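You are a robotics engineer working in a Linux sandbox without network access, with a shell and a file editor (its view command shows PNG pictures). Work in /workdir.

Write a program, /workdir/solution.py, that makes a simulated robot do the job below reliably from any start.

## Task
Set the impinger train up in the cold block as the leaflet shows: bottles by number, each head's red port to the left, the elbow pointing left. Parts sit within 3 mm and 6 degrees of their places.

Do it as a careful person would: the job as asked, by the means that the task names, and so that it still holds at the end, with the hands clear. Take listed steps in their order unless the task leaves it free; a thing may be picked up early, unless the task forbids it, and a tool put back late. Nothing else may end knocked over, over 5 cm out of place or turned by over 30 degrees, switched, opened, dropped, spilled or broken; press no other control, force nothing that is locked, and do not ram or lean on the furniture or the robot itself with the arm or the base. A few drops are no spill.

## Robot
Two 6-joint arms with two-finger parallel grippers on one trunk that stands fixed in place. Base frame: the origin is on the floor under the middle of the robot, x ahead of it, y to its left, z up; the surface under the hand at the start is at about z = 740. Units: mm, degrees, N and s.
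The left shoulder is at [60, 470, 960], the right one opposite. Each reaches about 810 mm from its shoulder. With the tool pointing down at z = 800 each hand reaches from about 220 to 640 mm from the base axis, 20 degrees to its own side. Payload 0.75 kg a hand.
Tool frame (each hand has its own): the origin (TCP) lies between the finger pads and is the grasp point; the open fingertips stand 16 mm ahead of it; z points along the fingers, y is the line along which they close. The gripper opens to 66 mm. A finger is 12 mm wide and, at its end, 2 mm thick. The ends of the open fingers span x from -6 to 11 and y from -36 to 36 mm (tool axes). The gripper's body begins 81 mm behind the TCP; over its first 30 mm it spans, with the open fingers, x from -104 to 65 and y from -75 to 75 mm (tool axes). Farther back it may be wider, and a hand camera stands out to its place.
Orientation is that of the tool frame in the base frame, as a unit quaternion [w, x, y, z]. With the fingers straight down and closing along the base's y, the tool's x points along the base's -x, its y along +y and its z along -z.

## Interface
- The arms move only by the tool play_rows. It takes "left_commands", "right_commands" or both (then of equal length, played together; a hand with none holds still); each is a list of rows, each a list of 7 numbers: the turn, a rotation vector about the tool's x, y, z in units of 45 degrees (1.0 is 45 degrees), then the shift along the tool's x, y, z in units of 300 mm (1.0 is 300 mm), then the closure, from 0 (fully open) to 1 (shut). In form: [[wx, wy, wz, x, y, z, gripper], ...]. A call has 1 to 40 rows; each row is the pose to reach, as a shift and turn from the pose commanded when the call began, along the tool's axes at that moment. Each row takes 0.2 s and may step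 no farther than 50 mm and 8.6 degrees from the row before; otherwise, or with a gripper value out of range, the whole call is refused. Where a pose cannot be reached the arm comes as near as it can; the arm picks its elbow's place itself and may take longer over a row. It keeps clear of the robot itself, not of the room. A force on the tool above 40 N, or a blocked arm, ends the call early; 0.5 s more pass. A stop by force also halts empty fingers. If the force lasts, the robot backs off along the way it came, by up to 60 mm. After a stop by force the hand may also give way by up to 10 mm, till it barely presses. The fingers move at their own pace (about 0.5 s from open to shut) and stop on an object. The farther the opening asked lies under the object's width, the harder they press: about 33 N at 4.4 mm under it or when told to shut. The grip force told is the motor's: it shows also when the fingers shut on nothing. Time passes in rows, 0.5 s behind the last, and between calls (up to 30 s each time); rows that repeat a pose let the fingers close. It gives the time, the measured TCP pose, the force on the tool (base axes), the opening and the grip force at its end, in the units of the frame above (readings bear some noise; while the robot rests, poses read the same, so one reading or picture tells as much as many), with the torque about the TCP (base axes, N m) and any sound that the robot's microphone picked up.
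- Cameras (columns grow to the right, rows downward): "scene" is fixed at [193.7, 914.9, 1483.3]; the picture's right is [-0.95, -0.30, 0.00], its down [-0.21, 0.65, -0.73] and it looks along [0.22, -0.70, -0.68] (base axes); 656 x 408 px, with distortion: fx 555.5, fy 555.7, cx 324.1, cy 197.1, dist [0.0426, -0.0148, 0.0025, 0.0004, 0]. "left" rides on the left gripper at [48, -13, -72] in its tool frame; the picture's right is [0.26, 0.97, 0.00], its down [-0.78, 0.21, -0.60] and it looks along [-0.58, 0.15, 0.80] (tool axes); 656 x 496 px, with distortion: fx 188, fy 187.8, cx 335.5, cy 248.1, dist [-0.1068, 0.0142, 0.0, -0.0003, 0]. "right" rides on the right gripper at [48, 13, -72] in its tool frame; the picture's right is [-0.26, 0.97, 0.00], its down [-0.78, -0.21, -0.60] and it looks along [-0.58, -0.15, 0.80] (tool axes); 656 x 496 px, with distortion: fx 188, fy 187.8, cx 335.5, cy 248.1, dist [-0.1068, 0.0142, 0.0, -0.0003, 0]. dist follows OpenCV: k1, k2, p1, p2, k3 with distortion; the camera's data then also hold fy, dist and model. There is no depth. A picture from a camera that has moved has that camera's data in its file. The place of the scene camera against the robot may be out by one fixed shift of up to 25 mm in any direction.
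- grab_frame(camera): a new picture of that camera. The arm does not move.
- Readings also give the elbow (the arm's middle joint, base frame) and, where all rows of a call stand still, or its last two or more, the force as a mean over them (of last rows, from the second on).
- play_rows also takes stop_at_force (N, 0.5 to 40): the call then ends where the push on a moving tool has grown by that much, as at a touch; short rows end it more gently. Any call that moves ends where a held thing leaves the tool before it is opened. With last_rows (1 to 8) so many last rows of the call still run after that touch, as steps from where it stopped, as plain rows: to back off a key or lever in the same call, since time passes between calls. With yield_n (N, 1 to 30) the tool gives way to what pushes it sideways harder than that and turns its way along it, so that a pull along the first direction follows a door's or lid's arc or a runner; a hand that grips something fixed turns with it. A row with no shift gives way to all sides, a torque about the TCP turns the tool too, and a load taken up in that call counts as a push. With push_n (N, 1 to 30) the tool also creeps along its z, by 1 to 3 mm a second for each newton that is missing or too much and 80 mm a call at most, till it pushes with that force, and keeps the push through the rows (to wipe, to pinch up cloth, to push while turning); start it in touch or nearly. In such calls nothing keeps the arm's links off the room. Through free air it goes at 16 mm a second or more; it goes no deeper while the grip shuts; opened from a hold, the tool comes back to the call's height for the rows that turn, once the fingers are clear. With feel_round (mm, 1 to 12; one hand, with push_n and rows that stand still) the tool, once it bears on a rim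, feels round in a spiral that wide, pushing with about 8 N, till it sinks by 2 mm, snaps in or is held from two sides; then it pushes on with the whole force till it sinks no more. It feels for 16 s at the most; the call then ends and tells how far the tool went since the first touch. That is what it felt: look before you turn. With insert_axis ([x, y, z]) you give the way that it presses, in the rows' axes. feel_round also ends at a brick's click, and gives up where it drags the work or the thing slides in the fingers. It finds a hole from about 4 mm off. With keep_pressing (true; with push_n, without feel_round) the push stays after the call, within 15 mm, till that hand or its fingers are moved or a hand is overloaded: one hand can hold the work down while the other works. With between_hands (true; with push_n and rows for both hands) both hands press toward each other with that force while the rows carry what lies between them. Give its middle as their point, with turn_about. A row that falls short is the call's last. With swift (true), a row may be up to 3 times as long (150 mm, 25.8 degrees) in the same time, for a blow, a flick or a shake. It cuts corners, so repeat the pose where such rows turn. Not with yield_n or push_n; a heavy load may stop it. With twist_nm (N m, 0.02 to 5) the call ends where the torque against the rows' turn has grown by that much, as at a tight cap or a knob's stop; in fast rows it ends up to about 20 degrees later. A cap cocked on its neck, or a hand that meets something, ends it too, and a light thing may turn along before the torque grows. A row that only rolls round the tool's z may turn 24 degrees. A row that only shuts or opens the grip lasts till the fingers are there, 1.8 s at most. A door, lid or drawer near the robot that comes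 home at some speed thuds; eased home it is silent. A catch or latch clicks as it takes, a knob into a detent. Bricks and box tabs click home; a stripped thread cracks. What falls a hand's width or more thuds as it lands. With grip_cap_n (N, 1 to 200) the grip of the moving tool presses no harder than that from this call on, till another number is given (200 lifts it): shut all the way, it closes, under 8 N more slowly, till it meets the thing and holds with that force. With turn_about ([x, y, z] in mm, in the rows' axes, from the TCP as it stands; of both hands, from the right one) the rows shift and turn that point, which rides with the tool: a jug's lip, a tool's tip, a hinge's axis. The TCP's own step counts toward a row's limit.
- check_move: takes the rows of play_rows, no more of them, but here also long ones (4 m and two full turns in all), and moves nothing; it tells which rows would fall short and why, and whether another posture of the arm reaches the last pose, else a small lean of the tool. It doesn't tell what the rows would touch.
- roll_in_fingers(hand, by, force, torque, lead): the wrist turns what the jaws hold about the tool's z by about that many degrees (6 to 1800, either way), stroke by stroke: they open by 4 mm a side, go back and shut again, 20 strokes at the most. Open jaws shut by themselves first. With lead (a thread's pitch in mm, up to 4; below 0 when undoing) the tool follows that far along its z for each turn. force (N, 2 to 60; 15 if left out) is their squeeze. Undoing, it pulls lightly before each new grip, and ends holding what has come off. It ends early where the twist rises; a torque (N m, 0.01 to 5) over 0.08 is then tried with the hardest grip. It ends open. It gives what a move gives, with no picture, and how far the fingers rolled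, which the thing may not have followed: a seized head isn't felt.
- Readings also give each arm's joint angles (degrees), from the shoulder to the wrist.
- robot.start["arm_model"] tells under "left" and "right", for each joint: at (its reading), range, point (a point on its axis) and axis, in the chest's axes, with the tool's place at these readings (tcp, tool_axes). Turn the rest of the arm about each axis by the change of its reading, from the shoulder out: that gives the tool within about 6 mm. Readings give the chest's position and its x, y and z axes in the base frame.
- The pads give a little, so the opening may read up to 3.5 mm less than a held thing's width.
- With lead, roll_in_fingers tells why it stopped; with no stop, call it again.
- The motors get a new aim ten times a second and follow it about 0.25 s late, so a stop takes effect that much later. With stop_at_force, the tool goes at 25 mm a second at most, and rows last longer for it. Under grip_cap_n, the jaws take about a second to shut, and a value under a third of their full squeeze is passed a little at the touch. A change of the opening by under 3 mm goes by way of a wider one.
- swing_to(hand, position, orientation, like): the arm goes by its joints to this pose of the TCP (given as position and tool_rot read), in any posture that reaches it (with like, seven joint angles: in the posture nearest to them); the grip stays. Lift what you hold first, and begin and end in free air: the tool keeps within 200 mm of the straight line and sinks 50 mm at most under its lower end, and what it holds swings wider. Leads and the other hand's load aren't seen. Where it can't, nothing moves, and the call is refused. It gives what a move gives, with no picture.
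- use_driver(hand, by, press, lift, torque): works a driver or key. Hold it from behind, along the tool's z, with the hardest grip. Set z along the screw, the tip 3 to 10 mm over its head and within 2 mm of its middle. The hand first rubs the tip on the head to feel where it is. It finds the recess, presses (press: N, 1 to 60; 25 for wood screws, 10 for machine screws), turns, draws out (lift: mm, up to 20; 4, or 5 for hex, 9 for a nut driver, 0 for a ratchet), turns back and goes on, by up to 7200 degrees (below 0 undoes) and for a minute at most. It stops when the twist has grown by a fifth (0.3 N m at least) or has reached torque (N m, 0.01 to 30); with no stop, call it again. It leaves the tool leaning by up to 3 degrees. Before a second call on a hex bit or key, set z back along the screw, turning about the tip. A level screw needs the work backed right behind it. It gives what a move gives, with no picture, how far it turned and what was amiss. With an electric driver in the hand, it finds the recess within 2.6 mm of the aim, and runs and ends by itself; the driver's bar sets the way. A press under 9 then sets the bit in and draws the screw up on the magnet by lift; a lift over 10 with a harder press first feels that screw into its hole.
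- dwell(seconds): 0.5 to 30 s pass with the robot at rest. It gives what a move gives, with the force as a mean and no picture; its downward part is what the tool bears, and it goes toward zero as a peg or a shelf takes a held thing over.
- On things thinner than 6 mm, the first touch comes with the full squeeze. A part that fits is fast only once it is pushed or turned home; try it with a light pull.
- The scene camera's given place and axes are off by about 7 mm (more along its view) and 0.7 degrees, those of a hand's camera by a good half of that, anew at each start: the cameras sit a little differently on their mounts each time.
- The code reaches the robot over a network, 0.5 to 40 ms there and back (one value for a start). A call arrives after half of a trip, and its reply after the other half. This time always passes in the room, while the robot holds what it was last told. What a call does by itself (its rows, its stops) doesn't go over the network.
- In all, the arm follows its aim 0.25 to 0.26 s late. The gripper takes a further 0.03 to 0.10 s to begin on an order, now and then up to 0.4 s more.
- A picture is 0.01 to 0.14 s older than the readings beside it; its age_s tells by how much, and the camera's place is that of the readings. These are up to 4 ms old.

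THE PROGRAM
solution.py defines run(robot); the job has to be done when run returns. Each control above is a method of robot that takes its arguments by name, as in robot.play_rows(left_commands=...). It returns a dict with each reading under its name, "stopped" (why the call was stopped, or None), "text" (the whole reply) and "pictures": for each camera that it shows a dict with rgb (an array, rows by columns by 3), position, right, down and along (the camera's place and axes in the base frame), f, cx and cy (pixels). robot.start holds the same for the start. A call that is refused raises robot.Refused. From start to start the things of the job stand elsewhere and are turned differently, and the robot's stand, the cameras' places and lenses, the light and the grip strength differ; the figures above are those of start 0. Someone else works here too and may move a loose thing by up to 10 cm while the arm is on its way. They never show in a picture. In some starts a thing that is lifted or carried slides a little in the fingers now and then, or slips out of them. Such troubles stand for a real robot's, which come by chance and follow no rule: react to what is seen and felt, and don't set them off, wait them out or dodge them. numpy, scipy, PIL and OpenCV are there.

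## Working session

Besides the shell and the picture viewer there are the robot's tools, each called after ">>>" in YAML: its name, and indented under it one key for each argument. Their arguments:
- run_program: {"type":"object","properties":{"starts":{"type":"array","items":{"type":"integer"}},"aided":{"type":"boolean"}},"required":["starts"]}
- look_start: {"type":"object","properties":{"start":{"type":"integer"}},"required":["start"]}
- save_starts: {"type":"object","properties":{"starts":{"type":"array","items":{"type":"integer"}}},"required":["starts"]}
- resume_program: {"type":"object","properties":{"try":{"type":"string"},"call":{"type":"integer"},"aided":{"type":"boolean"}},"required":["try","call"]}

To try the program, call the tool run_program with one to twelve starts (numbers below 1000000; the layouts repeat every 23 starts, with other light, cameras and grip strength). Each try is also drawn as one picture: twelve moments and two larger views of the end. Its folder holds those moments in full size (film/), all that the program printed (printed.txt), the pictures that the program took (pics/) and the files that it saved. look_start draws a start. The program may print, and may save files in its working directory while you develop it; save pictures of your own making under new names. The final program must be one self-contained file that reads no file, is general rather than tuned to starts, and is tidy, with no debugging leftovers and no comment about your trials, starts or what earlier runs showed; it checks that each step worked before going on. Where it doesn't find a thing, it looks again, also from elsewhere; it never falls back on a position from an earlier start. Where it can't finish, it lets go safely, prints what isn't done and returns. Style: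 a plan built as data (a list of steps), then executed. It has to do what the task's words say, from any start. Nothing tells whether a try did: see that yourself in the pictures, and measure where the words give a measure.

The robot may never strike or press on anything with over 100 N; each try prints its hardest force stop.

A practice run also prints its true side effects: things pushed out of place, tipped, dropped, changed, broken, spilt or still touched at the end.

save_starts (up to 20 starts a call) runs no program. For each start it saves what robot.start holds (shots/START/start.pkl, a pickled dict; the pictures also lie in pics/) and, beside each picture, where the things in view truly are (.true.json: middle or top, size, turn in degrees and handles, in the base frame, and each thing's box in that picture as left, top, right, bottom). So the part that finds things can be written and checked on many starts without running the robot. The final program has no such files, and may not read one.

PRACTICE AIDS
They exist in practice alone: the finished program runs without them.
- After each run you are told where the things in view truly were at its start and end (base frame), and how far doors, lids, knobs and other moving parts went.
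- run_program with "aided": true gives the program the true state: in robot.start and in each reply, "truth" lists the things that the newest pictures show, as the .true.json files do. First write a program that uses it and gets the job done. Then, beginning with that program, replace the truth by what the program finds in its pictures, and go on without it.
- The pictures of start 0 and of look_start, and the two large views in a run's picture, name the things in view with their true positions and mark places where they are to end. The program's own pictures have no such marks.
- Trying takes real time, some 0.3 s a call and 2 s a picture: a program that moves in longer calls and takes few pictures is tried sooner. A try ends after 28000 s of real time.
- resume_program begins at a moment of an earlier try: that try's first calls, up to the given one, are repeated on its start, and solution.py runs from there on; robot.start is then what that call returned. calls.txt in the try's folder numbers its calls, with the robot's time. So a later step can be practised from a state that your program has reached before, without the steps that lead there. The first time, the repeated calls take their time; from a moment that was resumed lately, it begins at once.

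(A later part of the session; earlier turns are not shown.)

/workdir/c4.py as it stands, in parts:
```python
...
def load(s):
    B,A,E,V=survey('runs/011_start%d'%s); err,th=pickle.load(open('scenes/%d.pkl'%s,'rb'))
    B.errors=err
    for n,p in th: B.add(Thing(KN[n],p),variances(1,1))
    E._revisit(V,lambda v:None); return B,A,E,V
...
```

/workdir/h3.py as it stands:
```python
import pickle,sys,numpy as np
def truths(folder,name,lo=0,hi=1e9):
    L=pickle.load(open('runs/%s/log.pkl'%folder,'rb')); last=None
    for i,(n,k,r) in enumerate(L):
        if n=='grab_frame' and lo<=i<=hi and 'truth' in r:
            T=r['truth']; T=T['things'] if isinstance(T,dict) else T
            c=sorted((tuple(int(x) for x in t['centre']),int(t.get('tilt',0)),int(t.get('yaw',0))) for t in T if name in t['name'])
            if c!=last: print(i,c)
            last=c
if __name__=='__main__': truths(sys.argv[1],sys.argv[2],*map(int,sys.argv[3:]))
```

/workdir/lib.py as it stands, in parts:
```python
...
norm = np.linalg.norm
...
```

```bash
cd /workdir && export OMP_NUM_THREADS=1; ls runs/019_start4; head -c 600 runs/019_start4/printed.txt; python - <<'E'
import pickle
L=pickle.load(open('runs/019_start3/log.pkl','rb'))
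r=[r for n,k,r in L if n=='grab_frame'][-1]; print(r['truth'][:2] if isinstance(r['truth'],list) else r['truth'])
E
grep -n "=====\|LOSE\|TROUBLE in do\|search\|lacking\|hemmed\|put_down\|route" runs/019_start1/diary.txt | cut -c1-150 | sed -n '1,6p;28,40p'
```

```text
calls.txt
diary.txt
film
film.png
log.pkl
looks.pkl
pics
printed.txt
solution.py
states.pkl
get ready: the right arm stopped: stopped in row 6 (right hand): the held thing left the tool; the commanded pose is now the measured one
head onto bottle 1: the head is not to be seen where it was
head onto bottle 3: the left arm stopped: stopped in row 6 (left hand): the held thing left the tool; the commanded pose is now the measured one
head onto bottle 3: the left arm stopped: stopped in row 10 (left hand): the held thing left the tool; the commanded pose is now the measured one
head onto bottle 4: the head is not to be seen where it was
the head is gone from where it was
head onto bottle[{'name': 'cold block', 'centre': [533.0, 145.0, 763.0], 'size': [300.0, 120.0, 47.0], 'yaw': 92.0, 'tilt': 0, 'foot_top_z': [740.0, 787.0]}, {'name': 'red impinger bottle', 'centre': [559.0, 41.0, 800.0], 'size': [42.0, 42.0, 100.0], 'yaw': -120.0, 'tilt': 0, 'foot_top_z': [750.0, 850.0]}]
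3:  44.6 #28 lacking ['head']
4:  44.6 #28 search ['head']
5:  91.1 #34 lacking []
6:  91.1 #34 ===== ice pack into slot 1 cpu 37
7:  91.1 #34 route 0.9 left h5 o34 [573. 489. 739.] tilt 1 pitch 1 skew 0 [ 0.  0. 55.]
14: 116.3 #46 route 0.3 left h5 o34
170: 438.8 #255 ===== head onto bottle 3 cpu 66
171: 438.8 #255 route 9.2 right h0 o51 > left h0 o58 [361.  10. 761.] tilt 79 pitch 43 skew 0 [  0.   0. 104.]
178: 464.2 #266 route 4.4 right h0 o58 > left h0 o58
186: 488.3 #279 TROUBLE in do the head doesn't sit in the fingers as it did
191: 515.7 #286 ===== head onto bottle 3 cpu 72
192: 515.7 #286 route 0.6 left h0 o58
208: 551.3 #308 ===== head onto bottle 4 cpu 76
209: 551.3 #308 route NONE
210: 551.3 #308 route 5.0 left h11 o33 [536.  96. 750.] tilt 0 pitch 25 skew 8 [ 0.  0. 55.]
214: 569.9 #312 TROUBLE in do found no way to bring the head to its place
215: 569.9 #312 ===== head onto bottle 4 cpu 86
216: 569.9 #312 route NONE
217: 569.9 #312 route 4.9 left h11 o33 [536.  96. 750.] tilt 0 pitch 27 skew 8 [ 0.  0. 55.]
```

```bash
cd /workdir && grep "=====\|LOSE\|TROUBLE in do\|search\|hemmed\|put_down\|route\|shut\|confirm" runs/019_start4/diary.txt | cut -c1-150 | grep -v "bottle [1-4] into\|ice pack" | awk '$1<110 || $1>480' | head -60; python h3.py 019_start4 "r head" | cut -c1-200 | awk '$1>330' | head -24
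```

```text
  44.8 #28 search []
  44.8 #28 hemmed in head [625. -87. 760.]
  44.8 #28 route 16.6 right h3 o15 [625. -87. 760.] tilt 80 pitch 46 skew 0 [ 0.  0. 55.]
  91.1 #36   shut 8.2 7.8
  96.9 #40   shut 0 0.1
  96.9 #40 LOSE head
  96.9 #40 search ['head']
 480.2 #259 route 0.5 left h0 o58
 517.5 #282 ===== head onto bottle 2 cpu 75
 517.5 #282 route 3.2 right h0 o58 [ 514. -161.  832.] tilt 1 pitch 45 skew 0 [ -0.  -5. 100.]
 539.1 #291   shut 44 42.5
 544.1 #296 route 0.8 right h0 o58
 587.1 #324 ===== head onto bottle 3 cpu 82
 587.1 #324 route 6.5 left h4 o20 > right h0 o58 [ 411. -103.  761.] tilt 78 pitch 32 skew 0 [-10.  17.  55.]
 611.3 #333   shut 6 5.3
 615.6 #336 TROUBLE in do the left arm stopped: stopped in row 6 (left hand): the held thing left the tool; the commanded pose is now the measured one
 619.1 #339   shut 0 0.0
 619.1 #339 LOSE head
 619.1 #339 ===== head onto bottle 3 cpu 84
 619.1 #339 search ['head']
 637.0 #346 route 5.8 left h4 o20 > right h0 o58 [422. -39. 762.] tilt 74 pitch 31 skew 0 [ 0.  0. 55.]
 663.3 #355   shut 6 5.6
 665.0 #357 route 4.0 left h4 o20 > right h0 o58
 668.5 #358 TROUBLE in do the left arm stopped: stopped in row 10 (left hand): the held thing left the tool; the commanded pose is now the measured on
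 671.2 #360   shut 0 0.0
 671.2 #360 LOSE head
 671.2 #360 ===== head onto bottle 3 cpu 90
 671.2 #360 search ['head']
 824.4 #415 route 6.5 right h4 o20 > left h0 o58 [ 287. -171.  759.] tilt 79 pitch 22 skew 0 [ 0.  0. 55.]
 855.6 #429   shut 6 5.5
 857.3 #431 route 4.1 right h4 o20 > left h0 o58
 885.0 #443   shut 44 42.6
 888.2 #446 route 0.6 left h0 o58
 925.9 #470 ===== head onto bottle 4 cpu 128
 925.9 #470 search ['head']
1061.4 #507 route 8.3 left h4 o20 > right h0 o58 [714. 109. 791.] tilt 77 pitch 56 skew 0 [ 0.  0. 55.]
1085.5 #513 TROUBLE in do the head is not to be seen where it was
1087.3 #514 ===== head onto bottle 4 cpu 158
1087.3 #514 confirm head
1104.6 #521 LOSE head
1104.6 #521 search ['head']
1246.9 #574 search ['head']
1452.0 #631 route NONE
1452.0 #631 confirm head
1473.4 #639 TROUBLE in do found no way to bring the head to its place
1473.4 #639 ===== head onto bottle 4 cpu 223
1473.4 #639 route NONE
1473.4 #639 confirm head
1490.8 #647 TROUBLE in do found no way to bring the head to its place
1490.8 #647 ===== head onto bottle 4 cpu 229
1490.8 #647 route NONE
1490.8 #647 confirm head
1509.3 #655 TROUBLE in do found no way to bring the head to its place
341 [((297, -148, 756), 79, -31), ((392, -28, 754), 75, -109), ((483, 170, 822), 0, -91), ((484, 100, 822), 0, -90)]
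357 [((297, -148, 756), 79, -31), ((390, -30, 807), 76, -109), ((483, 170, 822), 0, -91), ((484, 100, 822), 0, -90)]
363 [((297, -148, 756), 79, -31), ((381, 498, 16), 79, -17), ((483, 170, 822), 0, -91), ((484, 100, 822), 0, -90)]
431 [((297, -144, 810), 79, -31), ((381, 498, 16), 79, -17), ((483, 170, 822), 0, -91), ((484, 100, 822), 0, -90)]
433 [((293, -75, 998), 30, 178), ((381, 498, 16), 79, -17), ((483, 170, 822), 0, -91), ((484, 100, 822), 0, -90)]
436 [((294, -75, 998), 30, 178), ((381, 498, 16), 79, -17), ((483, 170, 822), 0, -91), ((484, 100, 822), 0, -90)]
439 [((294, -75, 999), 30, 178), ((381, 498, 16), 79, -17), ((483, 170, 822), 0, -91), ((484, 100, 822), 0, -90)]
446 [((295, -75, 999), 30, 178), ((381, 498, 16), 79, -17), ((483, 170, 822), 0, -91), ((484, 100, 822), 0, -90)]
449 [((381, 498, 16), 79, -17), ((483, 170, 822), 0, -91), ((484, 100, 822), 0, -90), ((485, 26, 919), 2, -92)]
452 [((381, 498, 16), 79, -17), ((483, 24, 906), 1, -91), ((483, 170, 822), 0, -91), ((484, 100, 822), 0, -90)]
455 [((381, 498, 16), 79, -17), ((482, 27, 853), 1, -91), ((483, 170, 822), 0, -91), ((484, 100, 822), 0, -90)]
457 [((381, 498, 16), 79, -17), ((481, 30, 835), 1, -90), ((483, 170, 822), 0, -91), ((484, 100, 822), 0, -90)]
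467 [((381, 498, 16), 79, -17), ((483, 30, 823), 0, -90), ((483, 170, 822), 0, -91), ((484, 100, 822), 0, -90)]
470 [((381, 498, 16), 79, -17), ((483, 30, 822), 0, -89), ((483, 170, 822), 0, -91), ((484, 100, 822), 0, -90)]
```

```bash
cd /workdir && export OMP_NUM_THREADS=1 && cat > sl.py <<'E'
import pickle,sys,glob,numpy as np
for f in sorted(sum([glob.glob('runs/%s_*'%a) for a in sys.argv[1:]],[])):
    L=pickle.load(open(f+'/log.pkl','rb')); grip={}; cl={'left':0,'right':0}; out=[]; n=0
    for i,(name,k,r) in enumerate(L):
        if name!='play_rows' or 'refused' in r: continue
        h='left' if 'left_commands' in k else 'right'; c=k[h+'_commands'][-1][6]
        if c==1 and cl[h]<1: grip[h]=(r['t'],np.array(r[h+'_position']),r[h+'_width']); n+=1
        cl[h]=c
        if r['stopped'] and 'left the tool' in r['stopped']:
            t,p,w=grip[h]; d=np.array(r[h+'_position'])-p; out.append('#%d lift%d w%.0f dt%.1f dz%.0f dxy%.0f'%(i,n,w,r['t']-t,d[2],np.hypot(*d[:2])))
    print(f[5:],n,'|'.join(out))
E
python sl.py 016 018 019
cat > sc.py <<'E'
"""score aided runs from the last truth seen of each thing"""
import pickle,sys,glob,numpy as np
def score(things):
    b=[t for t in things if t['name']=='cold block'][0]; a=np.radians(b['yaw']); Rm=np.array([[np.cos(a),-np.sin(a)],[np.sin(a),np.cos(a)]]); c=np.array(b['centre'][:2])
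    W=[(i-1.5)*70 for i in range(4)]
    want=[('ice pack',x,34,787.5,180) for x in(-70,70)]+[(n+' impinger bottle',x,-22,800,0) for n,x in zip(('red','yellow','green','purple'),W)]+[('impinger head',x,-22,822,360) for x in W]+[('bridge tube',x+35,-22,889,180) for x in W[:3]]+[('inlet elbow',W[0]-21.3,-22,883,360),('drying tube',W[3]+12,-22,904,0)]
    out=[]; worst=[0,0]
    for n,x,y,z,m in want:
        p=np.r_[c+Rm@[x,y],z]; cs=[(np.linalg.norm(np.array(t['centre'])-p),i) for i,t in enumerate(things) if t['name']==n]
        if not cs or min(cs)[0]>15: out.append('NO '+n.split()[-1]+'%d'%x); continue
        d,t=min(cs)[0],things[min(cs)[1]]; dy=(t['yaw']-b['yaw']+m/2)%m-m/2 if m else 0; an=max(abs(dy),t.get('tilt',0)); worst=np.maximum(worst,[d,an])
        if d>2.1 or an>3.5: out.append('%s%d d%.1f a%.0f t%d'%(n.split()[-1],x,d,dy,t.get('tilt',0)))
    return 'worst %.1f mm %.0f deg '%tuple(worst)+'; '.join(out)
if __name__=='__main__':
  for f in sorted(sum([glob.glob('runs/%s_*'%a) for a in sys.argv[1:]],[])):
    L=pickle.load(open(f+'/log.pkl','rb')); T=[r['truth'] for n,k,r in L if n=='grab_frame' and r.get('truth')][::-1]; things=list(T[0])
    for t in sum(T[1:6],[]):
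        if not any(o['name']==t['name'] and np.linalg.norm(np.subtract(o['centre'],t['centre']))<30 for o in things): things.append(t)
    print(f[5:],score(things))
E
python sc.py 018 019 | cut -c1-200
```

```text
016_start14 1 
016_start15 1 
016_start22 1 
016_start7 12 #161 lift6 w41 dt5.1 dz97 dxy193
018_start0 1 
018_start15 2 
018_start7 21 #87 lift3 w41 dt1.9 dz60 dxy3|#144 lift5 w41 dt2.0 dz60 dxy3|#238 lift9 w43 dt3.1 dz29 dxy2
018_start8 18 
019_start0 22 #82 lift3 w19 dt2.2 dz56 dxy2
019_start1 10 
019_start14 26 #37 lift1 w5 dt0.0 dz0 dxy0
019_start15 18 
019_start22 21 
019_start3 25 #304 lift8 w8 dt2.0 dz16 dxy3
019_start4 15 #37 lift1 w8 dt2.2 dz49 dxy3|#336 lift12 w5 dt4.3 dz54 dxy18|#358 lift13 w6 dt5.2 dz236 dxy110
019_start6 22 #185 lift6 w41 dt2.3 dz61 dxy3
018_start0 worst 0.0 mm 0 deg NO pack-70; NO pack70; NO bottle-105; NO bottle-35; NO bottle35; NO bottle105; NO head-105; NO head-35; NO head35; NO head105; NO tube-70; NO tube0; NO tube70; NO elbow-1
018_start15 worst 1.0 mm 0 deg NO pack70; NO bottle-105; NO bottle-35; NO bottle35; NO bottle105; NO head-105; NO head-35; NO head35; NO head105; NO tube-70; NO tube0; NO tube70; NO elbow-126; NO tube
018_start7 worst 1.3 mm 3 deg NO tube70; NO elbow-126; NO tube117
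018_start8 worst 1.5 mm 3 deg 
019_start0 worst 1.8 mm 3 deg 
019_start1 worst 1.1 mm 1 deg NO head105; NO tube-70; NO tube0; NO tube70; NO elbow-126; NO tube117
019_start14 worst 1.4 mm 6 deg head-35 d1.0 a6 t0
019_start15 worst 1.4 mm 3 deg 
019_start22 worst 1.1 mm 3 deg 
019_start3 worst 1.7 mm 5 deg head-105 d0.9 a5 t0
019_start4 worst 1.1 mm 1 deg NO head105; NO tube-70; NO tube0; NO tube70; NO elbow-126; NO tube117
019_start6 worst 1.7 mm 2 deg 
```

```bash
cd /workdir && wc -l src/*.py && ls && ls runs | tail -12
```

```text
    83 src/dev_job.py
    40 src/dev_noise.py
    27 src/dev_rec.py
    13 src/dev_survey.py
   169 src/s1_geom.py
   183 src/s2_shapes.py
   260 src/s3_vision.py
   143 src/s4_models.py
   156 src/s5_belief.py
   201 src/s6_arms.py
   195 src/s7_search.py
   196 src/s8_eyes.py
   175 src/s90_room.py
   369 src/s91_planner.py
    37 src/s92_plan.py
   476 src/s93_job.py
  2723 total
a1.py
a10.py
a2.py
a3.py
a4.py
a5.py
a6.py
a7.py
a8.py
a9.py
all1.sh
b1.py
b2.py
b3.py
b4.py
b5.py
b6.py
ba.py
base.py
build.py
c1.py
c2.py
c3.py
c4.py
c5.py
c6.py
c7.py
cam.py
dims.py
dv.py
e2.py
e3.py
ed.py
f1.py
f2.py
f3.py
f4.py
g1.py
g2.py
g3.py
h1.py
h2.py
h3.py
k1.py
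lib.py
lk.py
mount.pkl
p1.py
p2.py
pics
runs
sc.py
scenes
shots
shots007.pkl
sl.py
solution.py
src
src_ctx5
start0
tr.py
v
views007.pkl
vis0.py
018_start0
018_start15
018_start7
018_start8
019_start0
019_start1
019_start14
019_start15
019_start22
019_start3
019_start4
019_start6
```

```bash
cd /workdir && cat src/s93_job.py
```

```text
# ---------------------------------------------------------------- finding and checking things

class Scout:
    """Takes the arms about, and keeps track of where things are."""

    def __init__(self, robot, plan):
        self.plan, self.belief = plan, Belief()
        self.arms = Arms(robot, self.belief)
        self.eyes, self.planner = Eyes(self.arms, self.belief), Planner(self.arms, self.belief)
        self.block, self.held, self.lost_at = None, None, []
        self.confirmed = set()     # things that were checked from close by during this step

    def go(self, hand, goal, alone=True):
        """Takes an arm to a posture; unless they are to meet, the other arm makes way first."""
        if joint_room(goal) < -1:
            raise Trouble(f"the {hand} arm can't reach there")
        if alone:
            self.park(OTHER[hand])
        self.arms.travel(hand, self.planner.path(hand, goal))

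    def park(self, hand):
        parked = own_side(hand, *PARKED)
        if norm(self.belief.tool(hand)[:3, 3] - parked[:3, 3]) > 60:
            self.go(hand, self.belief.posture(hand, parked), alone=False)

    def free_hands(self):
        return [hand for hand in HANDS if not self.held or hand != self.held.hand]

    def seated(self):
        return [step.thing for step in self.plan if step.thing]

    def loose(self, kinds=PARTS):
        """The parts that still lie or stand about."""
        return [t for t in self.belief.things if t.kind in kinds and not t.holder and t not in self.seated()]

    def middle(self, thing):
        return moved(self.belief.place(thing), thing.kind.shape.middle)

    def survey(self):
        """Finds the block and whatever else shows from above."""
        for sideways in (0, 50, -50):
            views, higher = [], 70 * bool(self.seated())
            for hand in self.free_hands():
                for x, y, z, *turns in SURVEY:
                    with contextlib.suppress(Trouble):
                        self.go(hand, self.belief.posture(hand, own_side(hand, x, y + sideways, z + higher, *turns)))
                        views.append(self.eyes.shoot(hand))
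                self.park(hand)
            if not self.block or self.block.doubts >= DOUBTS:
                self.find_block(views)
            if self.block in self.belief.things:
                self.eyes.review(views, self.loose() + self.eyes.of_kind(RACK) + self.eyes.of_kind(BOARD))
                self.eyes.find_all(views)
                if self.eyes.of_kind(RACK):
                    return
        if self.block not in self.belief.things:
            raise Trouble("the cold block is nowhere to be seen")

    def find_block(self, views):
        """Finds the block; if it has been moved, what sits in it has gone along."""
        old = self.block
        if old in self.belief.things:
            self.belief.remove(old)
        self.block = self.eyes.find_block(views) or old
        for thing in self.seated() if self.block is not old else ():
            thing.pose, thing.doubts = self.block.pose @ inverse(old.pose) @ thing.pose, 0
            self.belief.loosen(thing, variances(3, 2))

    def visits(self, point, count, holder=None):
        """Takes the free hands' cameras to places from which they see a point closely, and yields the hand at each.

        If a hand holds what is to be seen, it stays where it is.
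        """
        for hand, goal in self.planner.viewpoints(point, count, self.free_hands(), holder):
            try:
                self.go(hand, goal, not holder)
            except Trouble as trouble:
                print(f"left out a view: {trouble}")
            else:
                yield hand

    def search(self, kinds, most=30):
        """Looks closely for things of these kinds: where they were lost, by the rack, then all over the table."""
        spots = self.lost_at + [seed for merit, kind, seed in sorted(self.eyes.suspects, key=lambda s: -s[0])
                                if merit > 0.5 and kind in kinds][:3]
        spots += [moved(rack.pose, np.array([x, y, 20.0])) for rack in self.eyes.of_kind(RACK)
                  for x in (120, -100, 10) for y in (70 * np.sign(rack.pose[1, 1]),)]
        grid = [np.array([x, y, TABLE + 20]) for x in (340, 500, 660) for y in range(-480, 600, 160)]
        spots += sorted(grid, key=lambda p: norm(p - spots[0]) if spots else 0)
        for count, spot in enumerate(spots[:most]):
            if count == len(self.lost_at) > 0 and any(map(self.eyes.lacking, kinds)):
                self.survey()
            if not any(map(self.eyes.lacking, kinds)):
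                break
            views = [self.eyes.shoot(hand) for hand in self.visits(spot, 3)]
            if views:
                self.eyes.review(views, self.loose())
                self.eyes.find_all(views, PARTS)
        self.lost_at = []

    def lose(self, thing):
        self.lost_at.insert(0, np.r_[self.middle(thing)[:2], TABLE + 25])
        self.belief.remove(thing)
        for step in self.plan:
            if step.thing is thing:
                step.thing, step.done = None, False

    def confirm(self, thing, enough=1):
        """Looks at a thing from close by till enough views show it. False if they show it to be gone."""
        verdicts = []
        for hand in self.visits(self.middle(thing), enough + 2, thing.holder):
            verdicts.append(self.eyes.look(hand, [thing])[thing])
            if verdicts.count(True) >= enough:
                break
        self.confirmed.add(thing)
        there = True in verdicts or False not in verdicts
        thing.doubts = 0 if there else thing.doubts
        return there

    def covered(self):
        """The parts on which others sit."""
        return [below.thing for step in self.plan if step.thing for below, _ in step.anchors if below]

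    def settle_doubts(self):
        """Checks the things that pictures failed to show, and seeks anew those that are gone."""
        for thing in [self.block, *self.loose(), *self.seated()]:
            if thing.doubts >= DOUBTS and thing not in (*self.covered(), *self.confirmed) and not self.confirm(thing):
                print(f"the {thing.kind.name} is gone from where it was")
                if thing is self.block:
                    return self.survey()
                self.lose(thing)
        if self.lost_at:
            self.search(PARTS, 4)


# ---------------------------------------------------------------- handling things

class Handler(Scout):
    """Picks things up, passes them on and puts them down."""

    def __init__(self, robot, plan):
        super().__init__(robot, plan)
        self.way_back = {hand: [] for hand in HANDS}       # tool poses by which a hand gets into free air

    def withdraw(self, hand):
        while self.way_back[hand]:
            self.arms.line(hand, self.way_back[hand][0], step=12)
            del self.way_back[hand][0]

    def back_off(self, hand):
        self.way_back[hand] = [self.belief.tool(hand) @ shift(z=-STAND_OFF)]
        self.withdraw(hand)

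    def gripping(self, leg):
        return -6 < self.arms.width[leg.hand] - leg.grasp.hold.width < 3

    def doubt(self, thing, problem):
        """Breaks off for a closer look at a thing, unless it has just had one."""
        if thing not in self.confirmed:
            thing.doubts = DOUBTS
            raise Trouble(f"the {thing.kind.name} {problem}")

    def take(self, leg, alone=True):
        """Comes at a thing along the fingers, looking twice on the way, and grips it."""
        hand, thing, grasp = leg.hand, leg.thing, leg.grasp
        planned, seen = self.belief.place(thing), False

        def tool(back):
            return self.belief.place(thing) @ leg.reach @ shift(z=-back)

        self.go(hand, self.belief.posture(hand, tool(STAND_OFF)), alone)
        self.arms.open_to(hand, grasp.opening)
        self.way_back[hand] = [tool(STAND_OFF)]
        for back in (25, 0):
            verdict = self.eyes.look(hand, [thing])[thing]
            seen = seen or verdict
            if verdict is False or not (seen or back or thing.holder):
                self.doubt(thing, "is not to be seen where it was")
            distance, angle = difference(thing.kind, self.belief.place(thing), planned, thing.kind.shape.middle)
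            if distance > 10 or angle > 12:
                raise Trouble(f"the {thing.kind.name} has moved")
            self.arms.line(hand, tool(back))
            self.arms.trim(hand, tool(back), np.zeros(3), (1.3, 2), 2.0, 4)
        self.arms.shut(hand, grasp.hold.width)
        if not self.gripping(leg):
            self.planner.failures.append((hand, tool(0)))
            self.arms.open_to(hand, grasp.opening)
            self.belief.loosen(thing, about(thing.pose, thing.kind.shape.middle, 4, 8))
            self.confirmed.discard(thing)
            self.doubt(thing, "has escaped the fingers")

    def hold(self, leg):
        """Notes that a thing now goes with a hand, whose fingers have squared and centred it."""
        thing, point = leg.thing, np.array(leg.grasp.hold.point, float)
        self.belief.hand_to(thing, leg.hand)
        skew = squaring([leg.grasp.hold], thing.pose[None, 1, :3])[0]
        thing.pose = thing.pose @ shift(*point) @ pose_of(np.r_[0, 0, 0, -skew]) @ shift(*-point)
        thing.pose = shift(y=-moved(thing.pose, point)[1]) @ thing.pose
        self.belief.loosen(thing, about(thing.pose, point, 1 + norm(skew) / 10, 3 + norm(skew) / 3))
        self.held, self.way_back[leg.hand], thing.doubts = leg, [], 0
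        self.confirmed.discard(thing)

    def check_hold(self, watched=()):
        """Looks at the held thing, and at what else is watched, and notes how it sits in the fingers."""
        leg = self.held
        verdicts = self.eyes.look(leg.hand, watched)
        if not self.gripping(leg):
            raise Trouble(f"the {leg.thing.kind.name} has slipped")
        if verdicts[leg.thing] is False:
            self.doubt(leg.thing, "doesn't sit in the fingers as it did")
        leg.grasp = Grasp(inverse(leg.thing.pose), leg.grasp.hold)
        return verdicts

    def pick_up(self, leg):
        self.take(leg)
        self.hold(leg)
        for step in self.plan:
            if step.thing is leg.thing:
                step.thing, step.done = None, False
        self.way_back[leg.hand] = list(shifts(leg.way_out) @ self.belief.tool(leg.hand))
        self.withdraw(leg.hand)
        self.check_hold()

    def hand_over(self, leg):
        giver, before = self.held, self.held.grasp.pose
        self.go(giver.hand, self.belief.posture(giver.hand, leg.offer))
        self.check_hold()
        if not alike(giver.grasp.pose, before):
            raise Trouble(f"the {leg.thing.kind.name} has slid in the fingers")
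        self.take(leg, alone=False)
        self.hold(leg)
        self.arms.open_to(giver.hand, giver.grasp.opening)
        self.back_off(giver.hand)
        self.check_hold()

    def let_go(self, opening, mm=1.5, degrees=2.5):
        """Opens the fingers and backs off; the thing may settle by about mm and degrees."""
        hand, thing = self.held.hand, self.held.thing
        self.arms.open_to(hand, opening)
        self.held = None
        self.belief.hand_to(thing, None)
        self.belief.loosen(thing, about(thing.pose, thing.kind.shape.middle, mm, degrees))
        self.confirmed.discard(thing)
        self.back_off(hand)

    def put_down(self):
        """Lays the held thing on a free spot of the table."""
        hand, thing = self.held.hand, self.held.thing
        tool, opening = self.planner.resting_place(self.held)
        self.go(hand, self.belief.posture(hand, shift(z=60) @ tool))
        self.way_back[hand] = [shift(z=60) @ tool]
        self.arms.line(hand, tool)
        self.arms.trim(hand, tool, thing.pose[:3, 3], (5, 2), 2, 3)
        self.let_go(opening, 4, 10)
        if not self.eyes.look(hand, [thing])[thing]:
            thing.doubts = DOUBTS

    def set_in(self, step):
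        """Takes the held part down its way in, presses it home and lets go."""
        hand, thing, kind = self.held.hand, self.held.thing, step.kind
        below = [(anchor.thing if anchor else self.block) for anchor, _ in step.anchors]
        seats = seat_of(step, self.block) @ spin(2, kind.turns)
        _, best, opening = self.planner.placing(hand, self.held.grasp, kind, seats, self.planner.room())

        def tool(x, z):
            return seat_of(step, self.block) @ shift(x, 0, z) @ spin(2, kind.turns[best]) @ inverse(thing.pose)

        self.go(hand, self.belief.posture(hand, tool(*kind.way_in[0])))
        for station in kind.way_in:
            before = thing.pose
            if station is not kind.way_in[0]:
                self.arms.line(hand, tool(*station))
                self.arms.trim(hand, tool(*station), thing.pose[:3, 3], (1.5, 3.5), 1.5, 3)
            self.way_back[hand].insert(0, tool(*station))
            verdicts = self.check_hold(below)
            for base in below:
                if verdicts[base] is False:
                    self.doubt(base, "is not to be seen where it was")
            if not alike(inverse(thing.pose), inverse(before)):
                raise Trouble(f"the {kind.name} has slid in the fingers")
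        self.planner.failures.append((hand, tool(0, 0)))
        self.push_home(hand, thing, tool(0, 0))
        self.arms.relax(hand)
        self.check_hold(below)
        distance, angle = difference(kind, self.belief.place(thing), seat_of(step, self.block))
        if distance > 5 or angle > 7:
            raise Trouble(f"the {kind.name} has not gone home")
        step.thing = thing
        self.let_go(opening)
        return self.eyes.look(hand, [thing])[thing]

    def push_home(self, hand, thing, home):
        """Lines a part up over its place, lets it sink in, feeling for the way if it bears on a rim, and presses it."""
        focus, rim = thing.pose[:3, 3], thing.kind.way_in[-1][1] - HOVER

        def height():
            return -self.arms.miss(hand, home, focus)[2]

        drift = self.arms.sinking(hand, focus)[0]
        if self.arms.trim(hand, shift(*(rim * Z - HOVER * drift)) @ home, focus, (0.6, 3.5), 1.2, 8, 0.9) > 3:
            raise Trouble(f"the {thing.kind.name} can't be lined up")
        self.arms.sink(hand, focus, height() - rim + 7)
        if height() > rim - 3:
            self.arms.feel(hand, 10, 4)
        if height() > rim - 3 or norm(self.arms.miss(hand, home, focus)[:2]) > 7:
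            raise Trouble(f"the {thing.kind.name} didn't go in")
        self.arms.line(hand, shift(z=-2) @ home, step=5)
        if thing.kind.push:
            self.arms.press(hand, thing.kind.push, focus)
        if height() > 1.5:
            self.arms.feel(hand, 15, 2)

    def get_clear(self, hand):
        """Brings a hand into free air; if it is stuck, it lets go and tries other ways."""
        for _ in range(2):
            with contextlib.suppress(Trouble):
                return self.withdraw(hand)
        tool = self.belief.tool(hand)
        self.planner.failures.append((hand, tool))
        with contextlib.suppress(Trouble):
            if self.held and self.held.hand == hand:
                self.held.thing.doubts = DOUBTS
                return self.let_go(self.held.grasp.opening, 4, 10)
            return self.back_off(hand)
        self.way_back[hand] = []
        self.arms.line(hand, shift(z=STAND_OFF) @ tool)

    def recover(self):
        """Gets the hands clear and finds out what has become of the held thing."""
        for hand in HANDS:
            self.get_clear(hand)
        if not self.held:
            return
        leg, thing = self.held, self.held.thing
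        self.arms.shut(leg.hand, 0)
        if self.arms.width[leg.hand] < 2.5:
            self.held = None
            self.lose(thing)
        elif thing.doubts or not self.gripping(leg):
            self.go(leg.hand, self.belief.posture(leg.hand, own_side(leg.hand, *SHOWING)))
            self.belief.loosen(thing, about(thing.pose, np.array(leg.grasp.hold.point), 4, 12))
            if self.confirm(thing, 2):
                point = moved(inverse(thing.pose), np.array([PAD_X, 0, 6.0]))
                changed = Hold(point, Z, self.arms.width[leg.hand] + 1, flaw=9)
                leg.grasp = Grasp(inverse(thing.pose), leg.grasp.hold if self.gripping(leg) else changed)
            else:
                self.put_down()


# ---------------------------------------------------------------- carrying out the plan

class Job(Handler):
    """Carries out the steps of a plan, and looks after each one."""
    ATTEMPTS = 9
    HARD, WORTH_IT = 5.0, 2.5      # the cost from which a pick is hard, and the gain for which a thing is put aside

    def make_room(self, things, seat):
        """The legs of a way for one of the things; what makes it hard is put aside first."""
        for _ in range(3):
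            cost, legs = self.planner.route(things, seat)
            if cost < self.HARD + (0 if seat is None else 3 * HANDOVER_COST):
                break
            places, gains = [self.middle(t) for t in things] + ([] if seat is None else [seat[:3, 3]]), []
            for other in self.loose() + (self.seated() if np.isinf(cost) else []):
                if other not in (*things, *self.covered()) and norm(self.middle(other) - np.array(places), axis=1).min() < 170:
                    with self.planner.supposing([other]):
                        gain = min(cost, 40) - self.planner.route(things, seat)[0] - 5 * (other.pose[2, 3] > TABLE + 40)
                    price, way = self.planner.route([other], None) if gain > self.WORTH_IT else (np.inf, [])
                    gains.append((gain - price - 10 * (other in self.seated()), way))
            gain, way = max(gains, key=lambda g: g[0], default=(0, []))
            if gain < self.WORTH_IT:
                break
            self.pick_up(way[0])
            self.put_down()
        else:
            legs = self.planner.route(things, seat)[1]
        return legs

    def hemmed_in(self, thing):
        """Whether the parts that are set in before a thing will make it much harder to get at."""
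        if norm(self.middle(thing) - self.middle(self.block)) > 300:
            return False
        before = self.plan[:max(i for i, step in enumerate(self.plan) if step.kind is thing.kind)]
        others = [other for other in self.loose() if other is not thing]
        with self.planner.supposing(others):
            with self.planner.supposing((), [(step.kind.shape, nominal_seat(step, self.block)) for step in before]):
                later = self.planner.route([thing], None)[0]
            return later > self.HARD and later > self.planner.route([thing], None)[0] + self.WORTH_IT

    def clear_the_way(self):
        """Puts aside the parts that the train would hem in."""
        for thing in self.loose():
            if thing in self.belief.things and self.hemmed_in(thing):
                for leg in self.make_room([thing], None):
                    self.pick_up(leg)
                    self.put_down()

    def sits_right(self, step):
        distance, angle = difference(step.kind, step.thing.pose, seat_of(step, self.block))
        return distance < 2.6 and angle < 4.5

    def accept(self, step, seen):
        """Checks a part that is in its place, from close by if it seems amiss, and notes the step as done."""
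        thing = step.thing
        if not (seen and self.sits_right(step)):
            self.belief.loosen(thing, variances(1, 2))
            if not self.confirm(thing, 3):
                self.lose(thing)
                raise Trouble(f"the {step.kind.name} is not in its place")
            if not self.sits_right(step):
                raise Trouble(f"the {step.kind.name} doesn't sit right")
        step.done, self.confirmed, self.planner.failures = True, set(), []

    def do(self, step):
        """Brings a part to its place, planning anew each time that it has changed hands."""
        if self.held and self.held.thing.kind is not step.kind:
            self.put_down()
        self.settle_doubts()
        if not self.held:
            if not step.thing and not self.loose([step.kind]):
                self.search([step.kind])
            things = [step.thing] if step.thing else self.loose([step.kind])
            if not things:
                raise Trouble(f"no {step.kind.name} is to be seen")
            for thing in () if step.thing else things:
                if difference(step.kind, thing.pose, seat_of(step, self.block))[0] < 8:
                    step.thing = thing
                    return self.accept(step, False)
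            legs = self.make_room(things, seat_of(step, self.block))
            if not legs:
                self.confirm(things[0], 2)
                raise Trouble(f"found no way to bring the {step.kind.name} to its place")
            self.pick_up(legs[0])
        for _ in range(5):
            legs = self.planner.route([self.held.thing], seat_of(step, self.block), self.held)[1]
            if len(legs) == 1:
                return self.accept(step, self.set_in(step))
            if not legs:
                break
            self.hand_over(legs[1])
        self.put_down()
        raise Trouble(f"found no good grasp on the {step.kind.name}")

    def persist(self, title, action):
        """Does something, and tries it anew after each trouble."""
        for count in range(self.ATTEMPTS):
            try:
                if count:
                    self.recover()
                return action()
            except Trouble as trouble:
                print(f"{title}: {trouble}")
        raise Trouble(f"gave up on this: {title}")

    def prepare(self):
        if self.held:
            self.put_down()
        if not self.block:
            for hand in sorted(HANDS, key=lambda h: -SIDE[h] * self.belief.tool(h)[1, 3]):
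                self.arms.swing(hand, posture(hand, own_side(hand, *PARKED)))
            self.survey()
            self.search(PARTS, 6)
        self.settle_doubts()
        self.clear_the_way()

    def run(self):
        self.persist("get ready", self.prepare)
        for _ in range(2 * len(self.plan)):
            step = next((step for step in self.plan if not step.done), None)
            if not step:
                break
            self.persist(step.title, functools.partial(self.do, step))
        for hand in HANDS:
            self.park(hand)
```

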